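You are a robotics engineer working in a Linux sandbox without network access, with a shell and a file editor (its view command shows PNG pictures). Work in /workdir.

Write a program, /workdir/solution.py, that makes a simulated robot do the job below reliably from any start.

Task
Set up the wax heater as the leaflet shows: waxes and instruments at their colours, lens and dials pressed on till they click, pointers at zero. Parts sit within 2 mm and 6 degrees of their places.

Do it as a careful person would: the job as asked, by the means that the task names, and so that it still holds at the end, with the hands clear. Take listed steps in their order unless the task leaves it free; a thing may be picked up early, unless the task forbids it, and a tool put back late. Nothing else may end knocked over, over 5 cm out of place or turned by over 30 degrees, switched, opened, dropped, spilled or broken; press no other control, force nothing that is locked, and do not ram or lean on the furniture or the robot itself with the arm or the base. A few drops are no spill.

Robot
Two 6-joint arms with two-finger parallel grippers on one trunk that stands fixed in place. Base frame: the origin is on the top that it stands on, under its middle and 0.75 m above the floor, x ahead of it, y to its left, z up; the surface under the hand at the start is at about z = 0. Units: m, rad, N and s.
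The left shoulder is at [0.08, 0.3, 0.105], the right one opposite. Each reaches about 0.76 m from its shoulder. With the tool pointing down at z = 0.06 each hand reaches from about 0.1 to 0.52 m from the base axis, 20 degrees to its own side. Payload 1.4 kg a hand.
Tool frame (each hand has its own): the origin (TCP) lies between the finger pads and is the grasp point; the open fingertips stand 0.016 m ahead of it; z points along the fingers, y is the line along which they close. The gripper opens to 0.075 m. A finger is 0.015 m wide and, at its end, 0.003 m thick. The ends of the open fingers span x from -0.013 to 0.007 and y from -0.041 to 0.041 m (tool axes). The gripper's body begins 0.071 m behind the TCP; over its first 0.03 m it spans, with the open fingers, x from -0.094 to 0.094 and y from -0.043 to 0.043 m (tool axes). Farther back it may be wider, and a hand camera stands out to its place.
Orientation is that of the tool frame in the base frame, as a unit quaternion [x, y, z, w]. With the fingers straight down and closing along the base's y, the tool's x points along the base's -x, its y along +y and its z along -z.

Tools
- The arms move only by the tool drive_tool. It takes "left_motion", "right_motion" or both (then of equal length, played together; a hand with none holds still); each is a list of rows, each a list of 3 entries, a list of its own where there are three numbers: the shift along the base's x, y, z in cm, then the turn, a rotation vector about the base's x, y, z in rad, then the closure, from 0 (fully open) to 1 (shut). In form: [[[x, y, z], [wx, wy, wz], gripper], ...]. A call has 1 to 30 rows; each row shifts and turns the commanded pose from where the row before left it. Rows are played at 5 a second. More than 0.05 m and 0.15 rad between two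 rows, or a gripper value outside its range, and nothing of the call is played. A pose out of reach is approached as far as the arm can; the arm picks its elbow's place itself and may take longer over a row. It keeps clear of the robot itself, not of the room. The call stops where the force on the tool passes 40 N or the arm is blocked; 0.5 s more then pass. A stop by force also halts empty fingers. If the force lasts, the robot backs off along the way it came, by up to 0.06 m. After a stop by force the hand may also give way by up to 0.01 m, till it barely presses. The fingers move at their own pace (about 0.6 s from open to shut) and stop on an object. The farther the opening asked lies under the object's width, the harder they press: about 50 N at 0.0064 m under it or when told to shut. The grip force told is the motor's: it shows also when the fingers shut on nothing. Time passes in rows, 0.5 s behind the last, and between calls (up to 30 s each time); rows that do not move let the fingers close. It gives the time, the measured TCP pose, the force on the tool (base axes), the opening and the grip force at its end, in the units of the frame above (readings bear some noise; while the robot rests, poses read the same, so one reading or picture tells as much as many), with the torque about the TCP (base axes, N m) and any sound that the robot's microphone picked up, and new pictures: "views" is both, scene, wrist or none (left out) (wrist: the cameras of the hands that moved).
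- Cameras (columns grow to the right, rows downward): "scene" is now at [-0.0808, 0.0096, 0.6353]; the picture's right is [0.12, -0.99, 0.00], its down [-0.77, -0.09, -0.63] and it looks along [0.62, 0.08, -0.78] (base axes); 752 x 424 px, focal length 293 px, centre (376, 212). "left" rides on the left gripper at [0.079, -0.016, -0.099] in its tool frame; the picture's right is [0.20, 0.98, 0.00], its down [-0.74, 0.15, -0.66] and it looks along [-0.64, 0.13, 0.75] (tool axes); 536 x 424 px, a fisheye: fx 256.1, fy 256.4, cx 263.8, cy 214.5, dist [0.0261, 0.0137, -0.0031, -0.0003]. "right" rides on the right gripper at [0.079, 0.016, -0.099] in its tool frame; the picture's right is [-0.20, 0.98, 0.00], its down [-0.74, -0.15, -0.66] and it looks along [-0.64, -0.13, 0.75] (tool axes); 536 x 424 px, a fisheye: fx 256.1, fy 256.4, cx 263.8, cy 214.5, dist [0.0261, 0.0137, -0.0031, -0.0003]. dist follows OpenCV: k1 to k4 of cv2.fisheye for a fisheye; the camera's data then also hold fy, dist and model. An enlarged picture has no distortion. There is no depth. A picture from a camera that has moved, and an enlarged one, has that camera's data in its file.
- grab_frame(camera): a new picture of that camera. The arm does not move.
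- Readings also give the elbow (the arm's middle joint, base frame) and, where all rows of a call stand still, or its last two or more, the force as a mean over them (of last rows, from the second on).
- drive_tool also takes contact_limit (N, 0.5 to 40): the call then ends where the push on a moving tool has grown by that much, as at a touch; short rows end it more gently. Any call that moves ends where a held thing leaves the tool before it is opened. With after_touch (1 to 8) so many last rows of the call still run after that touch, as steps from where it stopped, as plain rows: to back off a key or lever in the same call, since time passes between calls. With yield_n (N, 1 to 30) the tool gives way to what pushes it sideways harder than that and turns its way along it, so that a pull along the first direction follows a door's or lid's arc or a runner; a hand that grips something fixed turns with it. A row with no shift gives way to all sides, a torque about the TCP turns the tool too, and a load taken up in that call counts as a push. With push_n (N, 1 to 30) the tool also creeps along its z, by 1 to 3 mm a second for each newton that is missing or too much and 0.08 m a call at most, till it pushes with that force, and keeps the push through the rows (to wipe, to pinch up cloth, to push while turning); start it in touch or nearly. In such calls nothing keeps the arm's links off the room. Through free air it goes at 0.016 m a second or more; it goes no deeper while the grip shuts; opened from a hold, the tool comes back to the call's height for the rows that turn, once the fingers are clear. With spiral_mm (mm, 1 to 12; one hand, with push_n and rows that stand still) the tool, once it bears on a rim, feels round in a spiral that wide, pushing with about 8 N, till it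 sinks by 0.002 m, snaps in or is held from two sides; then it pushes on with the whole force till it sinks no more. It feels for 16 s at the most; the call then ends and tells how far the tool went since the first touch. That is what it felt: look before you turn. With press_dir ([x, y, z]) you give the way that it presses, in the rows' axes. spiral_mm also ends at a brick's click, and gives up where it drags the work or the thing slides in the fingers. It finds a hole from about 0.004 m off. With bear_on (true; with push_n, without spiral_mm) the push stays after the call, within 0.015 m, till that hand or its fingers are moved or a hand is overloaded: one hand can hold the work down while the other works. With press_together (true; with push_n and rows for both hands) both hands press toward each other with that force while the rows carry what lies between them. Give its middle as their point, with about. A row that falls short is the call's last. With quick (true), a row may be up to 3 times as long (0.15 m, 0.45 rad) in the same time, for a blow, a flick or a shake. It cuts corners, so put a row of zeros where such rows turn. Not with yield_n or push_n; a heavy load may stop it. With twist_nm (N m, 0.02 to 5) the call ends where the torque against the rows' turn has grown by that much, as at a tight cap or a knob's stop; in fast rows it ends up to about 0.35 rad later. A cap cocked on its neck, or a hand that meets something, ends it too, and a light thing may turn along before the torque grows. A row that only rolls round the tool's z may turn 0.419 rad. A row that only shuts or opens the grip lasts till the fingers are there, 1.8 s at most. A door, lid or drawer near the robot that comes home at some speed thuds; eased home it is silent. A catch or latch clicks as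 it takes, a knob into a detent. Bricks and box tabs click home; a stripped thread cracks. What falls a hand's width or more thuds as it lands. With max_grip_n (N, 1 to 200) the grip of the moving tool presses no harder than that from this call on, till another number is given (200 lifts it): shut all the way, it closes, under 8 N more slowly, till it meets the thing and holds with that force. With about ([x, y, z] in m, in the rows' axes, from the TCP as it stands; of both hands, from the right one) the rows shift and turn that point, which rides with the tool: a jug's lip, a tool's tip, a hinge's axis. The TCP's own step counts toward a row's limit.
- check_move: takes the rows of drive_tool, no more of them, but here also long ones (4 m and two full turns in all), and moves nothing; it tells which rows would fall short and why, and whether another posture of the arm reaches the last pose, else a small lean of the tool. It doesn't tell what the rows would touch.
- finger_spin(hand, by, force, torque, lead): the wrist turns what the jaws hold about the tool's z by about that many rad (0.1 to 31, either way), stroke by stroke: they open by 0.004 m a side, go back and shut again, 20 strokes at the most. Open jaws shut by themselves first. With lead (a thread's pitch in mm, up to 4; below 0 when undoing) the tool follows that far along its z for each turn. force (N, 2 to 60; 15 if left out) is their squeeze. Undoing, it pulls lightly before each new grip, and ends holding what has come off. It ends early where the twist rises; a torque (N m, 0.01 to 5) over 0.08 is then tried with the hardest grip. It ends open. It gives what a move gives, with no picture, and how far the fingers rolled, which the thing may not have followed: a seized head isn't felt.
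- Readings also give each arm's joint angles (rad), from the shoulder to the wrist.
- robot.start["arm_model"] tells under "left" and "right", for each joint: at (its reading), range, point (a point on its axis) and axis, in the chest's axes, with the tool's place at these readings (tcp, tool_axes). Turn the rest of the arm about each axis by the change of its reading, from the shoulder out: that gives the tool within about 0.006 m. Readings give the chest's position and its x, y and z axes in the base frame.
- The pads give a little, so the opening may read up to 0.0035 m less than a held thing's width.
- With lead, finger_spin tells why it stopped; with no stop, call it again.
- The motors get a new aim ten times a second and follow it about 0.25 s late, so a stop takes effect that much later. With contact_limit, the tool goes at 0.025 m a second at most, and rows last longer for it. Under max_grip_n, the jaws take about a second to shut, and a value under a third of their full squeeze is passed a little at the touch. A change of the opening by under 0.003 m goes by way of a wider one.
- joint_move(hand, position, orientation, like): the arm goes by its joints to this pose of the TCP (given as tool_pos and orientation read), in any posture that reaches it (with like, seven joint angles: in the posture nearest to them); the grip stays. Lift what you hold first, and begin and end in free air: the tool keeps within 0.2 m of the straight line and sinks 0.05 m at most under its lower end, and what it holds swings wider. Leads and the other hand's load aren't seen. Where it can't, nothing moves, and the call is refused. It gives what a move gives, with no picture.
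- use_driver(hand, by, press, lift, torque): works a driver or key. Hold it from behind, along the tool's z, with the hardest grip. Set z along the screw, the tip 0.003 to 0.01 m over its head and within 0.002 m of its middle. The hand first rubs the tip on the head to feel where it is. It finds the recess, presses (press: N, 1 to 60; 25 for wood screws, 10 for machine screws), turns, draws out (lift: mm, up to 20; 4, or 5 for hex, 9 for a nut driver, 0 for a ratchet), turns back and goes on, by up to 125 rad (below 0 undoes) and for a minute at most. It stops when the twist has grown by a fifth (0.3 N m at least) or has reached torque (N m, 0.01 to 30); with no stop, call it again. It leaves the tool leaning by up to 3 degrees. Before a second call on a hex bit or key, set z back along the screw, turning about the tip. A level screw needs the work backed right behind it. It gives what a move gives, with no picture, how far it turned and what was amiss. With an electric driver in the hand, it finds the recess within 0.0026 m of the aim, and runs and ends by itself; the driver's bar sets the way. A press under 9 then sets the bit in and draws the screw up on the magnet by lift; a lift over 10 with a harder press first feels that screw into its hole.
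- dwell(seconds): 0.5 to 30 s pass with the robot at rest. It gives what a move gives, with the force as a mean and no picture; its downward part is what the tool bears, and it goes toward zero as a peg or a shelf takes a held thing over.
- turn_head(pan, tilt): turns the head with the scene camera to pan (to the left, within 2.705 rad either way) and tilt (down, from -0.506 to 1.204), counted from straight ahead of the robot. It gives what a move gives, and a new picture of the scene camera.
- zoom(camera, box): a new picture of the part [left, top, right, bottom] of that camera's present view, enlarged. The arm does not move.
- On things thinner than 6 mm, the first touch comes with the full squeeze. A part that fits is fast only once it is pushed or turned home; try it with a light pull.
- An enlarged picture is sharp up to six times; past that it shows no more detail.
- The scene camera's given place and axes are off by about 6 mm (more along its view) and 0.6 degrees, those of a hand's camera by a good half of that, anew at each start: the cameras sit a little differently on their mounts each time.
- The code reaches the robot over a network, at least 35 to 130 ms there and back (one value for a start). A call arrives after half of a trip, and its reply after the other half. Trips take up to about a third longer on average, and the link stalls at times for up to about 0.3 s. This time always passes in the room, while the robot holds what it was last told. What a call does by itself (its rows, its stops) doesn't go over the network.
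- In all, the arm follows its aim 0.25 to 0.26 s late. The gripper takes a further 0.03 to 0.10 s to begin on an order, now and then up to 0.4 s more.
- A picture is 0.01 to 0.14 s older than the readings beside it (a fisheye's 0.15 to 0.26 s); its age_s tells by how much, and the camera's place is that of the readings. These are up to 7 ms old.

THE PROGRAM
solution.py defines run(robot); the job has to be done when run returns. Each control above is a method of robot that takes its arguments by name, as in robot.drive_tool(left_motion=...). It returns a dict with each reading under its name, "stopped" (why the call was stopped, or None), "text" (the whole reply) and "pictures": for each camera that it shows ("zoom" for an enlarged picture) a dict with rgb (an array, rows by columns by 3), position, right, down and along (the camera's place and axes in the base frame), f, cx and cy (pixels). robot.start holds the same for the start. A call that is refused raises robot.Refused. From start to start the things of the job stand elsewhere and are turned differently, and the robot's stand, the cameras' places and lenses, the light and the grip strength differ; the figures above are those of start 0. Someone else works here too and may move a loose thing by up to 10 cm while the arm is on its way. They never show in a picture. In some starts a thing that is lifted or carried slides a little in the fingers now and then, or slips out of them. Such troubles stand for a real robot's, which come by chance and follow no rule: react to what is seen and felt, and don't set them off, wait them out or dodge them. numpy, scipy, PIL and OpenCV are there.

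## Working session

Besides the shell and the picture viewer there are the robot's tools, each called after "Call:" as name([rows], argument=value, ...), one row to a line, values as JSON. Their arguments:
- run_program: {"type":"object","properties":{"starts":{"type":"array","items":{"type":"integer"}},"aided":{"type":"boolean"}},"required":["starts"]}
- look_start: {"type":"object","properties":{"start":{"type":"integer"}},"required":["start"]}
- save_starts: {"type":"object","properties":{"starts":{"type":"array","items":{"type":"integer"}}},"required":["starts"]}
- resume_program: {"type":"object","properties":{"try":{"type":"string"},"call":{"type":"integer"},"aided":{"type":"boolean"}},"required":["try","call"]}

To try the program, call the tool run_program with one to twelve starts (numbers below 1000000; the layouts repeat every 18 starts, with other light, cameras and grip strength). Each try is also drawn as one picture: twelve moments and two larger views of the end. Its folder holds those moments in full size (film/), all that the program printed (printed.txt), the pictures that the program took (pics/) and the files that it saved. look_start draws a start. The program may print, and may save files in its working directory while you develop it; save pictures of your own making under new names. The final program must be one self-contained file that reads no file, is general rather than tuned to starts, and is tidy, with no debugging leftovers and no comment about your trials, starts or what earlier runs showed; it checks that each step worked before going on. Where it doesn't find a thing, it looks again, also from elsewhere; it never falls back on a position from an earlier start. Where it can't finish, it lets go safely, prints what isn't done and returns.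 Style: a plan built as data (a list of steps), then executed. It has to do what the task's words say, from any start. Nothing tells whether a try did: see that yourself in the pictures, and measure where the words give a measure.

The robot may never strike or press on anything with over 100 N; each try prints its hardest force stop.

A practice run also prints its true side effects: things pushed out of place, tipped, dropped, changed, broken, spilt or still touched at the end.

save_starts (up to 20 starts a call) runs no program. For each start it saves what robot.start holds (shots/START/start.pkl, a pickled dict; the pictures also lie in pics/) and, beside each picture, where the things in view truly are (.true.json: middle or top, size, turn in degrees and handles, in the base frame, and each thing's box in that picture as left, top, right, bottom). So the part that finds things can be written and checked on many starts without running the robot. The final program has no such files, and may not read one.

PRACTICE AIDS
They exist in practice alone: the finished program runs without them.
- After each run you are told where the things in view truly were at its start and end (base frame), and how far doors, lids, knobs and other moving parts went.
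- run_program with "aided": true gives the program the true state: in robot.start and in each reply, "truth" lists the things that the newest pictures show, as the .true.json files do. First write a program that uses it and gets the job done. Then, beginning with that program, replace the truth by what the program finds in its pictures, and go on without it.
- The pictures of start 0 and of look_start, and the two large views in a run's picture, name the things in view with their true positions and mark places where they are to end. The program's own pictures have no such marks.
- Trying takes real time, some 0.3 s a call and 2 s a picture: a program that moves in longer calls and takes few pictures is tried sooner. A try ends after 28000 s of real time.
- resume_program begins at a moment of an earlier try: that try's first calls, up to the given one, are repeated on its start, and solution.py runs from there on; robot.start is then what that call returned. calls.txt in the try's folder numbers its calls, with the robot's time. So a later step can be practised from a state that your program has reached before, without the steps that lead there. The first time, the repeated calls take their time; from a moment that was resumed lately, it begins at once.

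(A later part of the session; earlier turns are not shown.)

```bash
cd /workdir; cat src/survey.py src/parts.py
```

```text
# ---------------------------------------------------------------- finding things
SURE = 0.6


def chroma_of(rgb):
    log = np.log(rgb + 4.0)
    return log[..., ::2] - log[..., 1:2]


def has_colour(chroma, colour, most=0.4):
    """Where no other known colour is clearly nearer than this one."""
    def apart(c, values):
        return np.hypot(values[..., 0] - c[0], values[..., 1] - c[1]) / (0.6 + np.hypot(*c))

    own = apart(CHROMA[colour], chroma)
    like = own < most
    like[like] = own[like] <= np.min([apart(c, chroma[like]) for c in (*CHROMA.values(), TABLE_CHROMA * 1.4, (0, 0))], 0) + 0.04
    return like


def heater_body(pose):
    return Solid(pose @ Pose(Z * DECK / 2), HEATER_HALF)


class Chart:
    """A view redrawn as a map of a level square, for finding patches of colour."""
    CELL = 0.002

    def __init__(self, view, level, centre=(0.36, 0.0), half=(0.38, 0.9)):
        self.view, self.level = view, level
        x, y = (np.arange(c - h, c + h, self.CELL) for c, h in zip(centre, half))
        self.points = np.dstack([*np.meshgrid(x, y, indexing='ij'), np.full((len(x), len(y)), level + 0.012)])
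        self.px = view.project(self.points)
        self.free = view.shows(self.points, self.px)
        self.rgb = sample(view.blurred(1 if view.f[0] < 3000 * np.linalg.norm(view.p - [*centre, 0]) else 4), self.px)
        self.chroma = chroma_of(self.rgb) - view.cast
        usual = cv2.medianBlur(self.rgb.astype(np.uint8), 51)
        self.change = np.log(self.rgb + 8) - np.log(usual + 8.0)

    def cover(self, solids, grow=2):
        """Takes what these solids hide out of the search."""
        mask = self.view.blank()
        for solid in solids:
            self.view.paint(mask, solid.corners(), grow)
        self.free &= sample(mask, self.px) == 0

    def keep_off(self, solids):
        for solid in solids:
            self.free &= solid.distance(self.points) > 0.025

    def patch(self, colour):
        """How much each cell looks like that colour."""
        if colour == 'steel':
            like = np.tanh(np.linalg.norm(self.change, axis=2) / 0.2) ** 2
        elif colour == 'dark':
            like = (self.change.mean(2) < -0.4) & (np.linalg.norm(self.chroma, axis=2) < 0.4)
        else:
            like = has_colour(self.chroma, colour)
        return (like * self.free).astype(np.float32)

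    def spots(self, colour, size, least, most):
        """The middles of the strongest patches of that colour and size."""
        heap = cv2.GaussianBlur(self.patch(colour), (0, 0), 0.4 * size / self.CELL)
        heap -= 0.5 * cv2.GaussianBlur(heap, (0, 0), 0.8 * size / self.CELL)
        found = []
        while len(found) < most and heap.max() > 0.7 * least:
            i, j = np.unravel_index(heap.argmax(), heap.shape)
            found.append(self.points[i, j])
            cv2.circle(heap, (int(j), int(i)), int(1.1 * size / self.CELL), 0, -1)
        return found

    def block(self, mask, half, border):
        """The pose of the rectangle that mask fills best while leaving a border around it empty."""
        best, size = (-1, None), mask.shape[::-1]
        inner, outer = ((2 * np.round(np.add(half, b)[::-1] / self.CELL) + 1).astype(int) for b in (0, border))
        for angle in range(-12, 13, 2):
            M = cv2.getRotationMatrix2D((size[0] / 2, size[1] / 2), -angle, 1)
            turned = cv2.warpAffine(mask.astype(np.float32), M, size)
            full, all_round = (cv2.boxFilter(turned, -1, tuple(k), normalize=False, borderType=cv2.BORDER_CONSTANT) for k in (inner, outer))
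            _, score, _, at = cv2.minMaxLoc(1.6 * full - 0.6 * all_round)
            j, i = cv2.invertAffineTransform(M) @ [*at, 1]
            best = max(best, (score, Pose(self.points[0, 0] * [1, 1, 0] + np.array([i, j, 0]) * self.CELL, rot(Z * np.radians(angle)))), key=lambda b: b[0])
        return best[1]


def pointed(view, pose):
    """The dial's pose, turned about its axis to where the picture shows its pointer."""
    a = np.radians(np.arange(0, 360, 4))
    line = np.linspace(0.003, 0.0095, 6)[:, None, None] * np.column_stack([-np.sin(a), np.cos(a), 0 * a]) + Z * DIAL.height
    light = np.sort(sample(view.blurred(1), view.project(pose @ line)).mean(2), 0)[1:4].mean(0)
    return Pose(pose.p, pose.R @ rot(Z * a[np.argmax(light + np.roll(light, 1) + np.roll(light, -1))]))


def ringed(view, pose):
    """The stand's pose, turned over or round as far as the colours of its rings in the picture call for."""
    def doubt(turned):
        rings = [turned @ circle((x, 0, RING_TOP), 0.0075, 12, 0)[:, :3] for x in RING_X]
        facing = unit(view.p - turned.p) @ turned.up
        shown = [has_colour(chroma_of(sample(view.blurred(1), view.project(ring)[None])[0]) - view.cast, colour, 0.6)[view.shows(ring, view.project(ring))]
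                 for ring, colour in zip(rings, HANDLES)]
        return 0 if facing < 0.25 else np.clip(0.25 * len(np.concatenate(shown)) - np.concatenate(shown).sum(), -36, 1)

    middle = Pose(Z * 0.014)
    return min((pose @ middle.moved(Z * 0, axis * np.pi) @ middle.inv for axis in (Z * 0, Z, X, Y)), key=doubt)


def fit_part(view, kind, poses, reach, info, screens=(), keep=1):
    """The best fit of a part near any of these poses."""
    fit = Fit(view, kind.shape, screens).near(poses, reach, info, keep)
    if kind is DIAL:
        turned = copy.copy(fit).run(pointed(view, fit.pose), info, 5)
        fit = max(fit, turned, key=lambda f: f.score)
    return fit.run(ringed(view, fit.pose), info, 3) if kind is STAND else fit


def purity(fit, kind):
    """The share of the fitted part's inside that has the part's colour."""
    view = fit.view
    P, u, n, tones = fit.lay(fit.pose)
    marked = (tones == fit.tones[MARKED]).all(1)
    if kind.colour == 'steel' or not marked.any():
        return float(kind.colour == 'steel')
    at = (u + n * 0.002 * fit.scale(fit.pose.p))[marked]
    inside = sample(view.blurred(1), at[None])[0]
    chroma = chroma_of(inside) - view.cast
    if kind.colour == 'dark':
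        return float(((inside.mean(1) < 0.55 * np.percentile(view.rgb[::8, ::8], 80)) & (np.linalg.norm(chroma, axis=1) < 0.45)).mean())
    return float(has_colour(chroma, kind.colour, 0.6).mean())


def fit_resting(view, kind, poses, reach, room, screens, doubt, keep=1):
    """The best fit of a part that lies about; one that may well lie flat is taken to. doubt is that of the view's height."""
    fit = fit_part(view, kind, poses, reach, spread((0.03, 0.03, doubt + 0.001), 0.1), screens, keep)
    R, middle = kind.settled(fit.pose.R), fit.pose @ kind.middle
    under = room.level(middle if room.level(middle) > MAT else kind.seen_resting(view.p, middle, R, MAT) @ kind.middle)
    prior = kind.seen_resting(view.p, middle, R, under)
    start = prior.moved(middle - prior @ kind.middle)
    level = copy.copy(fit).run(start, spread((0.03, 0.03, doubt), (0.012, 0.012, 0.2)), max(5.0, 0.002 * fit.scale(middle)), prior)
    lowest = min(room.level(p) for p in circle(prior @ kind.middle, 0.002 + 2 * doubt, 6, 0)[:, :3])
    is_uneven = under > MAT or any(room.level(p) > lowest for p in prior @ (kind.hull[::2] * 1.2))
    fit.score -= 0.04 if is_uneven else 0.2
    fit = max(fit, level, key=lambda f: f.score)
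    fit.is_level = fit is level
    fit.under = under if fit.is_level else min((room.level(p) for p in fit.pose @ kind.hull[::2]))
    overturned = fit.pose.up[2] < (0.5 if kind in (POT, LID, LENS) else -0.5) and kind not in PLUGS
    fit.score *= min(1.0, 0.3 + purity(fit, kind)) * min(1.0, 0.25 + fit.seen) * (1.0 if not overturned else 0.9 if kind is LENS else 0.75)
    return fit


def find_at(view, kind, point, room, screens, upright, doubt):
    """The best fit of a part that rests where the view shows point."""
    poses = [kind.seen_resting(view.p, point, R, room.level(point)) for R in kind.attitudes(upright)]
    reach = 0.03 if kind.height > 0.1 or kind is STAND else 0.024 if kind is POT else 0.008
    return fit_resting(view, kind, poses, reach, room, screens, doubt, 2)


def find_parts(chart, wanted, room, screens, doubt):
    """Looks for so many parts of each kind, standing and lying."""
    found = []
    for kind in (k for k in STOCK if wanted.get(k)):
        spots = chart.spots(kind.colour, kind.blot, 0.2, 3 * wanted[kind] + (6 if kind.colour in ('dark', 'steel') else 1))
        for upright in (True, False):
            sure = [p for p in found if p.kind is kind and p.score > SURE and kind not in PLUGS + [LENS, STAND]]
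            if len(sure) < wanted[kind]:
                fits = [find_at(chart.view, kind, point, room, screens, upright, doubt) for point in spots]
                parts = [Part(kind, f.pose, f.score) for f in fits if f.score > 0.5]
                found += [p for p in parts if sum(g.kind is kind and np.linalg.norm(g.middle - p.middle) < 0.012 for g in room.ghosts) < 2]
                found = distinct(found, wanted, chart.view.p)
        chart.cover([s for p in found if p.kind is kind and p.score > SURE for s in p.solids()], 3)
    return found


def distinct(parts, wanted, eye):
    """The best of these finds that neither stand in one another's place nor hide behind one another."""
    kept = []
    for part in sorted(parts, key=lambda p: -p.score - 0.15 * (p.kind is STAND)):
        sight = part.middle + np.linspace(-0.02, 0.06, 41)[:, None] * unit(eye - part.middle)
        clash = any(s.distance(sight).min() < 0 for other in kept for s in other.solids() if other.kind not in INSTRUMENTS)
        clash |= any(s.distance(other.middle) < 0.003 for other in kept for s in part.solids())
        if not clash and sum(p.kind is part.kind for p in kept) < wanted.get(part.kind, 0):
            kept.append(part)
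    return kept


def find_loose(view, room, wanted, known, doubt, centre, half, on_deck):
    """The wanted parts that a view shows on the table and, if asked, on the heater's deck; known: solids that are accounted for."""
    body, fitted = heater_body(room.heater), room.fitted(room.heater)
    chart = Chart(view, 0.004, centre, half)
    chart.cover([body] + fitted + BASES + BASE_PLATES + room.leaflet[:1] + known)
    chart.keep_off(room.sides)
    found = find_parts(chart, wanted, room, [body] + fitted, doubt)
    if on_deck and np.all(np.abs(room.heater.p[:2] - centre) < np.add(half, 0.05)):
        chart = Chart(view, DECK, room.heater.p[:2], (0.14, 0.14))
        chart.cover(fitted + known + [s for part in found if part.score > SURE for s in part.solids()])
        chart.free &= body.distance(chart.points) < 0.016
        found += find_parts(chart, wanted, room, fitted, doubt)
    return [part for part in distinct(found, wanted, view.p) if part.score > 0.55]


def refind_heater(view, room, reach):
    """The heater, within reach of where it was."""
    turns = (0, -0.15, 0.15, -0.3, 0.3, -0.45, 0.45)[:7 if reach > 0.05 else 1]
    fit = Fit(view, room.heater_shape()).near([room.heater.moved(Z * 0, Z * a) for a in turns], reach, spread(0.015, 0.08), 3)
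    wider = copy.copy(fit).run(fit.pose if reach > 0.03 else room.heater, spread(0.02, 0.08), 0.04 * view.f[0])
    return max(fit, wider, key=lambda f: f.score)


def find_heater(view):
    """The heater, from pairs of its coloured wells or bars."""
    chart = Chart(view, DECK - 0.012)
    spots = [(x, p) for x, colour in zip(WELL_X, WAXES) for size in (0.03, 0.008) for p in chart.spots(colour, size, 0.2, 4)]
    poses = []
    for xa, a in spots:
        for xb, b in spots:
            if xb - xa > 0.1 and abs(np.linalg.norm(b - a) - (xb - xa)) < 0.008:
                R = rot(Z * np.arctan2(b[1] - a[1], b[0] - a[0]))
                poses += [Pose(a - R @ [xa, y, DECK], R) for y in (WELL_Y, -0.0285)]
    return Fit(view, HeaterShape()).near(poses, 0.008, spread(0.015, 0.04), 3) if poses else None


PLATE = Marks([segment((*a, 0.002), (*b, 0.002), 0.002, MARKED) for a, b in (
    ((-0.035, 0.025), (-0.035, -0.023)), ((-0.029, -0.03), (0.029, -0.03)), ((0.035, -0.023), (0.035, 0.025)))], [DARK_TONE])


def true_eye(view, heater):
    """The scene camera's place, set right by the arms' base plates and by the heater standing flat."""
    given = Pose(view.p, view.R)
    sightings = [(given, spread(0.007, 0.011)), heater.sighting(flat(heater.pose), spread((1, 1, 0.001), (0.008, 0.008, 1)))]
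    for hand, s in SIDE.items():
        end = Pose(foot(hand) - s * Y * 0.07, rot(Z * np.pi * (s < 0)))
        plate = Fit(view, PLATE).near([end], 0.025, spread(0.01, 0.01))
        if plate.score > 0.6:
            sightings.append(plate.sighting(end, spread(0.0005, 0.1)))
    step = np.linalg.solve(sum(info for _, info in sightings), sum(info @ eye.minus(given) for eye, info in sightings))
    return given.moved(step[:3], step[3:])


def find_furniture(chart, table):
    """The two square mats, and the leaflet as a leaning board with its prop."""
    light = chart.rgb.mean(2) / np.median(chart.rgb.mean(2)[table])
    neutral = (np.linalg.norm(chart.chroma - (-0.015, 0.03), axis=2) < 0.11) & chart.free
    on_table = spread((0.02, 0.02, 1e-4), (1e-3, 1e-3, 0.05))
    grey, mats = neutral & (light > 0.4) & (light < 0.92), []
    for _ in range(2):
        pose = Fit(chart.view, MatShape()).near([chart.block(grey, (0.13, 0.13), 0.02)], 0.012, on_table).pose
        mats.append(Solid(flat(pose), (0.13, 0.13, MAT)))
        neutral &= mats[-1].distance(chart.points) > 0.015
        grey &= neutral
    edge = Marks([segment((0, 0.21, 0.001), (0, -0.21, 0.001), 0.005, 0), segment((0, -0.21, 0), (0.035, -0.21, 0.1), 0.004, 0),
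                  segment((0.035, 0.21, 0.1), (0, 0.21, 0), 0.004, 0)], [[-2, 0, 6, 0, 1]])
    pose = chart.block(neutral & (chart.points[..., 0] > 0.42), (0.06, 0.215), 0.03)
    poses = [pose @ Pose((x, 0, 0), rot(Z * a)) for x in (-0.06, -0.1) for a in np.radians((-3, -1.5, 0, 1.5, 3))]
    pose = Fit(chart.view, edge).near(poses, 0.03, on_table, 2).pose
    board = pose @ Pose(Z * 0, rot(Y * 0.33)) @ Pose((0.006, 0, 0.15))
    return mats, [Solid(board, (0.008, 0.213, 0.155)), Solid(pose @ Pose((0.16, 0, 0)), (0.06, 0.21, 0.28))]


def table_cast(view):
    """The scene camera's colour cast, from the table top between the arms."""
    near = Chart(view, -0.012, (0.17, 0), (0.07, 0.25))
    return np.median(near.chroma[near.free], 0) + view.cast - TABLE_CHROMA


def find_sides(chart, table):
    """Blocks that stand for the next table on the left and for the wall on the right."""
    table = cv2.morphologyEx(table.astype(np.uint8), cv2.MORPH_OPEN, np.ones((7, 7))) > 0
    rows = [i for i in range(0, len(table), 4) if table[i].any()]
    sides = []
    for s, height in ((1, 0.05), (-1, 1.0)):
        ends = chart.view.on_level(np.array([chart.px[i][table[i]][::-s][0] for i in rows]), 0.0)
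        sides.append(Solid(Pose(Y * s * (np.percentile(s * ends[:, 1], 80) + 0.5)), (2, 0.5, height)))
    return sides


def chart_room(view, room, arms):
    """Finds what the scene camera's view shows of the heater and the furniture; tells whether the heater is there."""
    view.cast = table_cast(view)
    if room.eye is None:
        heater = find_heater(view)
        if heater is None or heater.score < 0.45:
            return False
        room.eye = true_eye(view, heater)
        room.heater = flat(room.eye @ Pose(view.p, view.R).inv @ heater.pose)
    view.p, view.R = room.eye.p, room.eye.R
    if room.sides:
        heater = max((refind_heater(view, room, reach) for reach in (0.008, 0.12)), key=lambda f: f.score)
        if heater.score < 0.4:
            return False
        if np.linalg.norm(heater.pose.minus(room.heater) * [1, 1, 0, 0, 0, 0.1]) > 0.004:
            room.heater = flat(heater.pose)
    chart = Chart(view, 0.004)
    chart.cover([heater_body(room.heater)] + room.fitted(room.heater) + BASES + BASE_PLATES + arms)
    table = (np.linalg.norm(chart.chroma - TABLE_CHROMA, axis=2) < 0.08) & chart.free
    room.sides = room.sides or find_sides(chart, table)
    chart.keep_off(room.sides)
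    room.mats, room.leaflet = find_furniture(chart, table)
    return True


# ---------------------------------------------------------------- the parts
MAT = 0.008


class Kind:
    """What is known of a kind of part. Its origin is the middle of its underside; sizes are in mm.
    bulk: stacked pieces (from, to, half length[, half width]); blot: the size of its patch of colour;
    rests: the turns about y, in degrees, in which it can lie."""

    def __init__(self, name, colour, shape, bulk, blot, rests, whole=None):
        self.name, self.colour, self.shape, self.whole = name, colour, shape, whole or shape
        self.blot, self.rests = blot / 1000, rests
        self.pieces = [Solid(Pose(Z * (a + b) / 2000), np.array([r[0], r[-1], (b - a) / 2]) / 1000, len(r) == 1)
                       for a, b, *r in bulk]
        self.hull = np.vstack([piece.corners() for piece in self.pieces])
        self.height = self.hull[:, 2].max()
        self.middle = Z * self.height * (0.65 if name == 'lid' else 0.5)
        self.radius = np.linalg.norm(self.hull - self.middle, axis=1).max()
        self.is_round = self.pieces[0].is_round

    def solids(self, pose):
        return [Solid(pose @ piece.pose, piece.half, piece.is_round) for piece in self.pieces]

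    def resting(self, point, R, level):
        """The pose with these axes whose middle is over point and that just touches the level."""
        return Pose([*(point - R @ self.middle)[:2], level - (self.hull @ R[2]).min()], R)

    def seen_resting(self, eye, point, R, level):
        """The same, with its middle on the line from an eye through point."""
        height = (self.resting(point, R, level) @ self.middle)[2]
        return self.resting(eye + (point - eye) * (height - eye[2]) / (point[2] - eye[2]), R, level)

    def settled(self, R):
        """The axes nearest to R in which the part lies flat."""
        ups = [np.array([np.sin(a), 0, np.cos(a)]) for a in np.radians(self.rests)]
        if self.is_round:
            ups = [rot(Z * np.arctan2(R[2, 1], R[2, 0])) @ up for up in ups]
        else:
            ups += [Y, -Y]
        up = R @ max(ups, key=lambda up: up @ R[2])
        return rot(np.cross(up, Z) / np.sinc(np.arccos(min(up[2], 1)) / np.pi)) @ R

    def attitudes(self, upright):
        """The ways in which it may stand, upright or nearly so, or else lie."""
        turns = [rot(Z * a) for a in np.arange(12 if self.is_round else 24) * np.pi / (6 if self.is_round else 12)]
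        if not self.is_round:
            return turns if upright else [R @ rot(np.array(v) * np.pi / 2) for v in (X, Y, -Y, 2 * X) for R in turns]
        if upright:
            return [np.eye(3)] + [R @ rot(Y * 0.36) @ R.T for R in turns[::2] if self.name != 'instrument']
        if self.name == 'instrument':
            turns += [R @ rot(Z * np.pi / 12) for R in turns]
        return [R @ rot(Y * np.radians(a)) for a in self.rests[1:] for R in turns[:1 if a == 180 else None]]


def instrument(colour, is_whole):
    """Its outline: the whole of it, or the part of the handle that shows above a holder."""
    low, steel = (MARKED, PLAIN) if is_whole else (SKIP, SKIP)
    return Turned([(0, 0, SKIP, 0), (3.5, 0, low, 0), (4.5, 1, low, 0), (4.5, 26, MARKED, 0), (4.5, 71.5, MARKED, 0), (2.7, 78, MARKED, 0),
                   (1.2, 78.01, steel, 0), (1.2, 90, SKIP, 0), (1.4, 106.2, steel, 0), (1.2, 107.1, steel, 0), (0, 107.1, SKIP, 0)],
                  hue_tone(CHROMA[colour], 3 if is_whole else 0.8), 0.0008)


POT = Kind('pot', 'steel', Turned([(0, 0, PLAIN, 0), (16.5, 0, PLAIN, 0), (18, 1.6, CREASE, 0), (18, 38, PLAIN, 2), (16.45, 38, CREASE, 2),
                                   (15.5, 37, SKIP, 1), (15.5, 2, SKIP, 0), (0, 2, SKIP, 0)]), [(0, 38, 18)], 30, (0, 90, 180))
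PLUGS = [Kind('plug', c, Turned([(0, 0.15, MARKED, 0), (12.25, 0.15, MARKED, 1), (13.33, 1.2, MARKED, 1), (13.33, 24.8, MARKED, 1),
                                 (12.25, 25.85, MARKED, 1), (0, 25.85, SKIP, 0)], hue_tone(CHROMA[c])), [(0, 26, 13.5)], 24, (0, 90)) for c in WAXES]
LID = Kind('lid', 'dark', LidShape(), [(0, 6, 15.1), (6, 8.5, 19.5), (8.5, 23, 7.5)], 14, (0, 129, 180))
LENS = Kind('lens', 'amber', Turned([(0, 6, SKIP, 0), (4.7, 6, SKIP, 0), (4.7, 1.1, PLAIN, 1), (5.8, 0, CREASE, 2), (7.83, 0, MARKED, 1)]
                                    + [(7.83 * np.cos(a), 9.6 + 4.2 * np.sin(a), MARKED, 0) for a in np.linspace(0, np.pi / 2, 7)],
                                    hue_tone(CHROMA['amber'], 5), 0.0007, 0.0002), [(0, 11.5, 8), (11.5, 14, 3)], 14, (0, 90, 156))
DIAL = Kind('dial', 'dark', DialShape(), [(0, 16, 13)], 22, (0, 90, 180))
STAND = Kind('stand', 'dark', StandShape(), [(0, 30, 54, 11)], 30, (0, 90, 180, 270))
INSTRUMENTS = [Kind('instrument', c, instrument(c, False), [(0, 108, 4.5)], 10, (0, 90), instrument(c, True)) for c in HANDLES]
STOCK = {STAND: 1, **{k: 1 for k in PLUGS + INSTRUMENTS}, LENS: 1, DIAL: 2, LID: 4, POT: 4}


class Part:
    """A loose part. is_surveyed: whether the head's camera was the last to see it; failures: moves that did not lift it."""

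    def __init__(self, kind, pose, score=1.0):
        self.kind, self.pose, self.score = kind, pose, score
        self.is_surveyed, self.failures = False, []

    @property
    def middle(self):
        return self.pose @ self.kind.middle

    def solids(self):
        return self.kind.solids(self.pose)
```

```bash
cd /workdir; cat src/plan.py src/space.py; cat src/dev.py; ls runs
```

```text
# ---------------------------------------------------------------- planning
RISE, GAP, RELAY_COST = 0.05, 0.005, 5.0
LEANS = np.radians(np.arange(-170, 181, 10))
ACROSS_HEIGHT = rot(X * np.pi / 2)
WIDE_SPAN, PADS = 0.062, Pose(Z * 0.009)
SKEWS = [PADS.moved(Z * 0, rot(Y * b) @ X * a) @ PADS.inv for a in (0.25, 0.5, 0.75) for b in np.arange(16) * np.pi / 8]
# Holds: the point (x, z) of the part between the pads, how far behind the fingertips it lies and the width held, in mm; a cost.
# None: as deep as the table lets the fingertips go when the part lies on it.
HOLDS = {'pot': ((0, 34, 5, 36, 1.5), (0, 31.5, 5, 36, 0.5), (0, 31, 7, 36, 0.3), (0, 24, 8, 36, 0)),
         'plug': ((0, 23, 4.5, 27, 0.3), (0, 22, 4, 27, 0.3), (0, 21, 5, 27, 0.3), (0, 14, 7, 27, 0)),
         'lid': ((0, 16, 4.5, 14, 0), (0, 17.5, 4.5, 14, 0.5), (0, 19, 4.5, 14, 1.5), (0, 6.5, 4, 39, 4)),
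         'lens': ((0, 6.5, 4, 16, 0), (0, 7.5, 4, 16, 1), (0, 8.5, 4, 16, 2.5), (0, 7.5, 2.5, 16, 3)),
         'dial': ((0, 8, 5, 25, 0), (0, 10, 5, 25, 0.6), (0, 12, 5, 25, 2)),
         'stand': ((0, 18, 8, 22, 0), (0, 23, 6, 22, 0.6), (18, 18, 8, 22, 0.6), (-18, 18, 8, 22, 0.6), (40, 16, 8, 22, 2), (-40, 16, 8, 22, 2),
                   (42, 23, 6, 22, 3), (-42, 23, 6, 22, 3), (18, 14, 7, 28, 0.6), (-18, 14, 7, 28, 0.6), (40, 14, 7, 30, 1), (-40, 14, 7, 30, 1)),
         'instrument': ((0, 44, 10, 9, 0.3), (0, 52, 10, 9, 0), (0, 62, 10, 9, 0.3), (0, 50, None, 9, 3))}


def tightness(gap):
    return np.where(gap > 0.0008, 6 * np.exp(-np.maximum(gap, 0) / 0.002), np.inf)


def way_out(tools):
    """The direction in which the hand leaves a grasp: upward, but square to the line on which it closes."""
    way = Z - tools.R[..., 1] * tools.R[..., 2, 1:2]
    return way / np.linalg.norm(way, axis=-1, keepdims=True)


def raised(tools, height):
    return Pose(tools.p + way_out(tools) * height, tools.R)


class Grips:
    """The ways to hold a kind of part: tool poses in the part's axes, by hold, lean and spin.
    An instrument is held so that the hand's camera does not see it end on."""

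    def __init__(self, kind):
        spins = np.arange(24) * np.pi / 12 if kind.is_round else (0, np.pi)
        axes = np.array([[tool_axes(spin, lean) for spin in spins] for lean in LEANS])
        tools, costs = [], []
        for x, z, bite, width, cost in HOLDS[kind.name]:
            R = ACROSS_HEIGHT @ axes if kind is STAND and width > 22 else axes
            if bite is None:
                steep = np.abs(np.sin(LEANS))[:, None, None]
                bite, cost = (3.1 - 6 * np.sqrt(1 - steep ** 2)) / np.maximum(steep, 0.6), np.where(steep[..., 0] > 0.6, cost, np.inf)
            tools.append(Pose(np.array([x, 0, z]) / 1000 - R[..., 2] * (TIP - bite / 1000), R))
            balls = hand_balls('left', width / 1000 + 0.02)
            points = tools[-1] @ balls[:, :3]
            costs.append(cost + tightness(np.min([(s.distance(points) - balls[:, 3]).min(-1) for s in kind.pieces], 0)))
        self.tools, self.cost = stack(tools), np.array(costs)
        if kind in INSTRUMENTS:
            self.cost += np.interp(np.degrees(LEANS), (-20, 0, 10, 20), (7, 1.5, 0.5, 0))[:, None]
        if kind in PLUGS:
            flipped = Pose(Z * kind.height, rot(X * np.pi)) @ self.tools
            self.tools = Pose(np.concatenate([self.tools.p, flipped.p], 2), np.concatenate([self.tools.R, flipped.R], 2))
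            self.cost = np.tile(self.cost, 2)
        self.width = np.array([hold[3] / 1000 for hold in HOLDS[kind.name]])


GRIPS = functools.lru_cache(None)(Grips)


def rise_over(tool, kind, pose):
    """How far the hand must rise from a grasp to be clear of a part at pose."""
    return max(RISE, (pose @ kind.hull)[:, 2].max() - (tool @ (Z * TIP))[2] + 0.028)


def efforts(arm, tools, width, solids, slack=0.0, give=0.0):
    """How awkward it is to come down on each of these tool poses and leave again.
    The last slack metres are not gone; give is by how much a way may be tighter than usual."""
    cost = np.full(len(tools.p), np.inf)
    down, roll = -tools.up[:, 2], tools.R[:, 2, 1]
    rows = np.flatnonzero((down > 0.45 - 40 * give) & (np.abs(roll) < 0.6))
    margin = np.minimum(*(joint_margin(arm.solve(raised(tools[rows], h))) for h in (slack, slack + RISE)))
    rows, margin = (a[margin > 0.05 - 20 * give] for a in (rows, margin))
    cost[rows] = (np.arccos(np.minimum(down[rows], 1)) / 0.55) ** 2 + (roll[rows] / 0.5) ** 2 + 6 * np.exp(-margin / 0.08)
    balls = hand_balls(arm.hand, width + 2 * GAP)
    for height, spare in ((0, 0), (0.02, 0.001), (RISE, 0.006))[:3 if solids else 1]:
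        cost[rows] += tightness(clearance(raised(tools[rows], slack + height), balls, solids, 0.02) - spare + give)
        rows = rows[np.isfinite(cost[rows])]
    return cost


def effort_table(arms, kind, pose, solids, slack=0.0, give=0.0):
    """The efforts of all grips of a part at pose, by arm, hold, lean and spin."""
    grips = GRIPS(kind)
    table = np.full((len(arms), *grips.cost.shape), np.inf)
    for width in set(grips.width):
        chosen = (grips.width == width)[:, None, None] & np.isfinite(grips.cost) & (grips.tools.up @ pose.R[2] < -0.4)
        for i, arm in enumerate(arms):
            table[i][chosen] = efforts(arm, pose @ grips.tools[chosen], width, solids, slack, give)
    return table


def skewed_table(arms, part, solids, skew):
    """The same for wide open fingers that come down askew, and turn the part as they shut."""
    grips = GRIPS(part.kind)
    straight = part.pose @ grips.tools
    tools, table = straight @ skew, np.full((len(arms), *grips.cost.shape), np.inf)
    chosen = np.isfinite(grips.cost) & (np.abs(tools.R - straight.R)[..., 2, 1] < 0.3) & (tools.up[..., 2] < -0.4)
    for i, arm in enumerate(arms):
        table[i][chosen] = efforts(arm, tools[chosen], WIDE_SPAN, solids + part.solids(), give=0.001)
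    return table + 2 + 8 * np.arccos(skew.R[1, 1])


def free_spots(room, part, near):
    """Level places with room around them, for setting a part down."""
    points = np.array([(x, y, 0.0) for x in np.arange(0.14, 0.47, 0.02) for y in np.arange(-0.56, 0.57, 0.02)])
    radius = part.kind.radius
    things = [s for s in room.solids(part) if s not in room.mats]
    free = np.min([s.distance(points + Z * 0.01) for s in things], 0) - radius
    even = np.min([np.abs(np.abs(m.pose.inv @ points)[:, :2].max(1) - m.half[0]) for m in room.mats], 0) > radius + 0.008
    merit = np.where(even & (free > 0.02), np.minimum(free, 0.07) - 0.15 * np.linalg.norm(points - near, axis=1), -np.inf)
    spots = []
    while np.isfinite(merit.max()) and len(spots) < 14:
        spots.append(points[merit.argmax()])
        merit[np.linalg.norm(points - spots[-1], axis=1) < 0.075] = -np.inf
    return spots


def rests(room, part, near):
    """Poses in which a part could be set down on its way."""
    kind, turns = part.kind, [rot(Z * a) for a in np.arange(12) * np.pi / 6]
    attitudes = [] if kind in INSTRUMENTS else turns if kind in (DIAL, STAND) else turns[:1]
    if part.pose.up[2] < 0.7 or kind in INSTRUMENTS:
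        tipped = [rot(Y * np.radians(a)) for a in kind.rests if a % 180] + [ACROSS_HEIGHT, ACROSS_HEIGHT.T] * (kind is STAND)
        attitudes = attitudes + [R @ T for R in turns for T in tipped]
    return [kind.resting(spot, R, room.level(spot)) for spot in free_spots(room, part, near) for R in attitudes]


class Move:
    """One carry of a part by one arm. grasp: the tool's pose on the part before the fingers shut, and span what they straddle;
    hold: the part's pose in the tool, and width what they hold; taken: the hold since it was gripped or last slid;
    goal: the part's pose where it is put; is_last: whether that is its seat; tries: how often it was taken there."""

    def __init__(self, cost, arm, part, grasp, span, hold, width, goal, is_last):
        self.cost, self.arm, self.part, self.grasp, self.span = cost, arm, part, grasp, span
        self.hold, self.taken, self.width, self.goal, self.is_last = hold, hold, width, goal, is_last
        self.tries = 0

    @property
    def tool(self):
        return self.part.pose @ self.grasp

    @property
    def rise(self):
        return rise_over(self.tool, self.part.kind, self.part.pose)


def plan_move(arms, room, part, seat, slack, licence, allows):
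    """The first move of the easiest way to bring part to seat, or None. With a licence of 1 the way may lead over rests on
    the table; with 2 it may also be tight and begin askew. allows(arm, tool) has the last word on the grasp."""
    kind, solids, grips, give = part.kind, room.solids(part), GRIPS(part.kind), 0.001 * (licence > 1)
    poses = [seat] + (rests(room, part, (part.pose.p + seat.p) * [0.3, 0.5, 0]) if licence else [])
    skews = [Pose(Z * 0)] + SKEWS * (licence > 1)
    starts = np.array([effort_table(arms, kind, part.pose, solids, 0, give)] + [skewed_table(arms, part, solids, s) for s in skews[1:]])
    first = starts.min(0) + grips.cost
    for failed in part.failures:
        first[arms.index(failed.arm)] += 3 * ((grips.tools.R * failed.hold.R.T).sum((-1, -2)) > 2.8)
    tables = [effort_table(arms, kind, seat, solids, slack, give)] + [effort_table(arms, kind, pose, []) for pose in poses[1:]]
    tables[0] += 25 * np.exp(-((seat @ grips.tools).R @ arms[0].mount.p)[..., 2].clip(0) / 0.018)  # the camera has to look down on the seat
    checked, tips = {0}, ((0, 0.0), (1, 0.5), (-1, 0.5), (2, 1.5), (-2, 1.5))

    def any_spin(n):
        return kind is not STAND and (kind is not DIAL or poses[n].up[2] < 0.7)

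    def reduced(n):
        return tables[n].min(3, keepdims=True) if any_spin(n) else tables[n]

    def put_cost(n):
        steady = n > 0 and (poses[n].up[2] > 0.9 or kind.is_round)
        return np.min([np.roll(reduced(n), -k, 2) + c for k, c in tips[:5 if steady else 1]], 0)

    shape = first.shape if kind in (DIAL, STAND) else (*first.shape[:3], 1)
    picks, puts = (np.array([np.broadcast_to(f(n), shape) for n in range(len(poses))], np.float32) for f in (reduced, put_cost))
    while True:
        left = np.where(np.arange(len(poses)), np.inf, 0.0)
        for _ in range(4):
            onward = (puts + left[:, None, None, None, None]).min(0)
            totals = (picks + (onward + grips.cost[..., :shape[3]])).reshape(len(poses), -1)
            left[1:] = totals[1:].min(1) + RELAY_COST
        index = np.unravel_index((first + onward).argmin(), first.shape)
        cost = (first + onward)[index]
        if not np.isfinite(cost):
            return None
        path, at = [], (*index[:3], index[3] % shape[3])
        while len(path) < 5 and path[-1:] != [0]:
            path.append(int((puts[(slice(None), *at)] + left).argmin()))
            at = np.unravel_index(totals[path[-1]].argmin(), shape)
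        if checked.issuperset(path):
            skew = starts[(slice(None), *index)].argmin()
            grasp = grips.tools[index[1:]] @ skews[skew]
            if allows(arms[index[0]], part.pose @ grasp):
                break
            first[index[0], index[1], index[2], index[3]] = np.inf
            first[index[0], :, max(index[2] - 1, 0):index[2] + 2, max(index[3] - 1, 0):index[3] + 2] += 0.5
        for n in set(path) - checked:
            tables[n] = effort_table(arms, kind, poses[n], solids)
            picks[n], puts[n] = reduced(n), put_cost(n)
            checked.add(n)
    (a, h, lean, spin), n = index, path[0]
    lean_there = min(tips[:5 if n else 1], key=lambda t: np.broadcast_to(reduced(n), first.shape)[a, h, (lean + t[0]) % 36, spin] + t[1])[0]
    lean_there = (lean + lean_there * (n > 0 and (poses[n].up[2] > 0.9 or kind.is_round))) % 36
    spin_there = tables[n][a, h, lean_there].argmin() if any_spin(n) else spin
    hold = grips.tools[h, lean, spin].inv
    goal = poses[n] @ grips.tools[h, lean_there, spin_there] @ hold
    if n:
        goal = kind.resting(goal @ kind.middle, goal.R, room.level(poses[n] @ kind.middle))
    return Move(cost, arms[a], part, grasp, WIDE_SPAN if skew else grips.width[h], hold, grips.width[h], goal, n == 0)


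def length(path):
    return (np.abs(np.diff(path, axis=0)) @ [1, 1, 0.7, 0.2, 0.2, 0.1]).sum()


def tools_along(arm, path):
    steps = [a + (b - a) * t for a, b in zip(path, path[1:]) for t in np.arange(0, 1, 1 / (1 + int(length([a, b]) / 0.04)))]
    return stack([arm.tool_at(q) for q in steps + [path[-1]]])


def vias(arm, q):
    """Postures by which to leave or reach motor angles q: first straight above it, then more and more in the open."""
    home = ik(arm.hand, Pose(foot(arm.hand) + [0.24, 0, 0.24], tool_axes(0, 0.5)))
    lifted = [q - [0, min(back, q[1] - LOW[1] - 0.1), 0, 0, 0, 0] for back in (0, 0.1, 0.22, 0.45)]
    return lifted + [q + t * (home - q) * [0, 1, 1, 1, 1, 0] for t in (0.3, 0.6, 1)]


def route(arm, goal, balls, solids, least=0):
    """The shortest path of motor angles to goal that keeps clear of the solids, by vias no earlier than the least."""
    start, best = arm.motors(), (np.inf, None)
    for path in sorted(([start, a, b, goal] for a in vias(arm, start)[least:] for b in vias(arm, goal)[least:]), key=length):
        tools = tools_along(arm, path)
        gap = clearance(tools, balls, solids)
        wanted = np.min([gap[i] + 0.25 * np.linalg.norm(tools.p - tools.p[i], axis=1) for i in (0, -1)], 0)
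        best = min(best, ((np.minimum(wanted, 0.027) - gap).max(), path), key=lambda b: b[0])
        if best[0] < 0.002:
            break
    return [b for a, b in zip(best[1], best[1][1:]) if np.abs(a - b).max() > 1e-9] or [goal]


GAZE = unit((-0.36, 0, 0.93))


def polar(hand, radius, azimuth, height, tilt, spin=0.0):
    return Pose(foot(hand) + [radius * np.cos(azimuth), radius * np.sin(azimuth), height], tool_axes(azimuth, tilt) @ rot(-Z * spin))


@functools.lru_cache(None)
def stations(hand):
    """Tool poses in free air from which to look at the table."""
    return stack([polar(hand, r, -SIDE[hand] * a, h, tilt, spin) for r in (0.16, 0.23, 0.3, 0.37, 0.44) for a in np.arange(-2, 1.9, 0.15)
                  for h in (0.14, 0.21) for tilt in (-0.2, 0.1, 0.4) for spin in (0, -0.8, 0.8, -1.5, 1.5)])


def viewpoints(arm, point, room, most, slant=0.0):
    """The stations from which the arm's camera sees point best, at about that angle to the vertical, with their costs."""
    tools = stations(arm.hand)
    eyes = (tools @ arm.mount).p
    far = np.linalg.norm(point - eyes, axis=1)
    sight = (point - eyes) / far[:, None]
    cost = (1 - (sight * (tools.R @ GAZE)).sum(1)) / 0.03 + np.abs(np.cos(slant) + sight[:, 2]) / 0.1 + ((far - 0.22) / 0.1) ** 2
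    for solid in BASES + room.leaflet + [heater_body(room.heater)]:
        cost[solid.hides(point + Z * 0.01, eyes)] += 10
    rows = np.argsort(np.where(joint_margin(arm.solve(tools)) > 0.08, cost, np.inf))[:300 + most]
    rows = rows[clearance(tools[rows], hand_balls(arm.hand, OPENING), room.solids() + COLUMNS, 0.04) > 0.03][:most]
    return tools[rows], cost[rows]


# ---------------------------------------------------------------- free space
def beam(a, b, half):
    along = unit(b - a)
    across = unit(np.cross(along, Z + 1e-3 * X))
    return Solid(Pose((a + b) / 2, np.column_stack([along, across, np.cross(along, across)])), (np.linalg.norm(b - a) / 2 + half, half, half))


def bones(hand, q):
    """An arm's bulk, without its base."""
    shoulder, elbow, wrist, centre, tcp, R = chain(hand, q)
    tool = Pose(tcp, R)
    return [beam(shoulder, elbow, 0.034), beam(elbow, wrist, 0.04), beam(wrist, centre, 0.036), Solid(Pose(elbow), (0.055,) * 3),
            Solid(tool @ Pose((-0.04, 0, -0.06)), (0.06, 0.05, 0.08)), beam(tool @ (0, 0, -0.125), tool @ (0.095, -0.019 * SIDE[hand], -0.114), 0.022)]


BASES = [Solid(Pose(foot(hand) + Z * 0.06), (0.052, 0.052, 0.085), True) for hand in SIDE]
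BASES += [Solid(Pose((0.015, 0, 0)), (0.052, 0.052, 0.05), True)]
POST = beam(np.array([0.015, 0, 0.05]), np.array([-0.2, 0, 0.6]), 0.02)
COLUMNS = [Solid(Pose(foot(hand)), (0.052, 0.052, 0.28), True) for hand in SIDE] + [BASES[-1], POST]
BASE_PLATES = [Solid(Pose(foot(hand)), (0.036, 0.1, 0.003)) for hand in SIDE]

FINGER = np.array([(x, y, z, r) for z, x0, x1, n, y, r in (
    (14.7, -4.7, 5.2, 3, 1.3, 1.3), (10, -8.3, 5, 4, 1.9, 1.9), (4, -13, 4.5, 4, 2.6, 2.5), (-3, -19, 4, 5, 3.4, 3), (-11, -26, 4, 5, 4.2, 3.6),
    (-20, -35, 3, 5, 6, 5.5), (-30, -44, 1, 5, 8.3, 7.5), (-41, -53, 0, 4, 11.3, 10), (-56, -86, -2, 6, 14, 13)) for x in np.linspace(x0, x1, n)]) / 1000
BODY = np.array([(x, y, -79, 19) for x in (-86, -58, -31, -3) for y in (-28, 0, 28)] + [(-44, 0, -110, 34), (-44, 0, -140, 36), (-44, 0, -180, 50)]
                + [(x, -0.2 * x, -120, 15) for x in (10, 35, 60)] + [(95, -19, -114, 22)]) / 1000


def hand_balls(hand, opening):
    """The gripper as balls in the tool's axes: rows of middle and radius."""
    finger = FINGER + [0, opening / 2, 0, 0]
    return np.vstack([finger, finger * [1, -1, 1, 1], BODY * [1, SIDE[hand], 1, 1]])


def clearance(tools, balls, solids, most=0.03, table=True):
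    """How far the balls stay from the solids and the table, at each of these tool poses."""
    points = tools @ balls[:, :3]
    least = np.minimum((points[..., 2] - balls[:, 3]).min(-1) + (not table), most)
    middle = balls[:, :3].mean(0)
    reach = (np.linalg.norm(balls[:, :3] - middle, axis=1) + balls[:, 3]).max() + most
    middles, low = (tools @ middle[None])[:, 0], (points[..., 2] - balls[:, 3]).min(0, initial=1.0)
    for solid in solids:
        rows = np.flatnonzero((solid.distance(middles) < reach) & (least > -0.003))
        used = np.flatnonzero(low < solid.corners()[:, 2].max() + most)
        if len(rows) and len(used):
            least[rows] = np.minimum(least[rows], (solid.distance(points[rows[:, None], used]) - balls[used, 3]).min(-1))
    return least


TRIM = [Solid(Pose((0, FRAME_Y, DECK)), (0.0586, 0.0157, 0.005)), Solid(Pose(STUB), (0.0045, 0.0045, 0.006), True)]
TRIM += [Solid(Pose(p), (0.003, 0.003, 0.009), True) for p in SHAFTS]


class Room:
    """What stands on the table. done: the steps whose parts sit on the heater; ghosts: finds that proved false."""

    def __init__(self):
        self.heater, self.eye = None, None
        self.mats, self.sides, self.leaflet, self.holders = [], [], [], []
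        self.loose, self.done, self.ghosts = [], [], []

    def level(self, point):
        """The height of what lies under a point."""
        under = [s for s in self.mats + BASE_PLATES + [heater_body(self.heater)] if s.distance(point * [1, 1, 0] + Z * 0.001) < 0]
        return max([s.pose.p[2] + s.half[2] for s in under], default=0.0)

    def fitted(self, heater, without=None):
        """The solids of the parts that sit on a heater at that pose."""
        return [s for step in self.done if step is not without for s in step.kind.solids(heater @ step.seat)]

    def heater_shape(self):
        return HeaterShape(self.fitted(Pose(Z * 0)))

    def unfitted(self):
        return {kind: n - sum(step.kind is kind for step in self.done) for kind, n in STOCK.items()}

    def doubts(self, part):
        """Whether a find may well be false: a weak one that seems overturned, or whose kind was found falsely before."""
        is_odd = part.pose.up[2] < 0.5 and part.kind not in PLUGS
        return part.score < (0.7 if part.kind is POT else 0.58) and (is_odd or any(ghost.kind is part.kind for ghost in self.ghosts))

    def missing(self):
        return {kind: n - sum(part.kind is kind for part in self.loose) for kind, n in self.unfitted().items()}

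    def solids(self, without=None):
        heater = [heater_body(self.heater)] + [Solid(self.heater @ s.pose, s.half, s.is_round) for s in TRIM] + self.fitted(self.heater)
        parts = [s for part in self.loose if part is not without for s in part.solids()]
        return BASES + BASE_PLATES + [POST] + self.mats + self.sides + self.leaflet + self.holders + heater + parts

# ---- development logging (not part of the final program)
import pickle, time as _time, resource
CAP = 1000
class Logged:
    def __init__(s, robot):
        s._r = robot; s.start = robot.start; s.Refused = robot.Refused; s.log = [('start', {}, s._strip(robot.start))]; s.n = 0
    def _strip(s, r):
        o = {k: v for k, v in r.items() if k != 'pictures'}
        o['pictures'] = {c: {k: v for k, v in p.items() if k != 'rgb'} for c, p in (r.get('pictures') or {}).items()}
        return o
    def __getattr__(s, name):
        def call(**kw):
            s.n += 1
            if s.n > CAP: raise SystemError('call cap')
            try:
                r = getattr(s._r, name)(**kw)
            except s.Refused as e:
                s.log.append((name, kw, {'refused': str(e), 'pictures': {}})); raise
            s.log.append((name, kw, s._strip(r)))
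            return r
        return call
    def dump(s):
        pickle.dump(s.log, open('log.pkl', 'wb'))
np.set_printoptions(precision=1,suppress=True,linewidth=200,legacy='1.25')
_OUT=open('out.txt','w'); _KEPT=[]; _LOG=[None]
def say(*a): print('[%d]'%_LOG[0].n,*['%.3g'%x if isinstance(x,(float,np.floating)) else x for x in a],file=_OUT,flush=True)
def _plain(x):
    if isinstance(x,Pose): return ('Pose',x.p,x.R)
    return tuple(_plain(y) for y in x) if isinstance(x,(list,tuple)) else x
def keep(*a): _KEPT.append((_LOG[0].n,)+_plain(a))
def _dev(go):
    def run(robot):
        robot=_LOG[0]=Logged(robot); t=_time.process_time()
        try: go(robot)
        except Exception:
            import traceback; say(traceback.format_exc())
        finally:
            say('cpu',_time.process_time()-t,'MB',resource.getrusage(0).ru_maxrss//1000); robot.dump(); pickle.dump(_KEPT,open('kept.pkl','wb'))
    return run
run=_dev(run)
002_start0
003_start0
004_start0
004_start11
004_start13
004_start3
005_start0
005_start11
005_start13
005_start3
006_start3
007_start3
008_start0
008_start1
008_start2
008_start3
008_start4
008_start5
008_start6
008_start7
008_start8
009_start0
009_start3
010_start2
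011_start2
012_start2
013_start2
014_start0
014_start1
014_start3
014_start4
014_start5
014_start6
015_start10
015_start11
015_start12
015_start22
015_start23
015_start24
015_start25
015_start9
016_start13
016_start14
016_start15
016_start16
016_start17
016_start20
016_start41
016_start43
016_start8
017_start18
017_start19
017_start21
017_start28
017_start31
017_start32
017_start33
017_start35
017_start40
```

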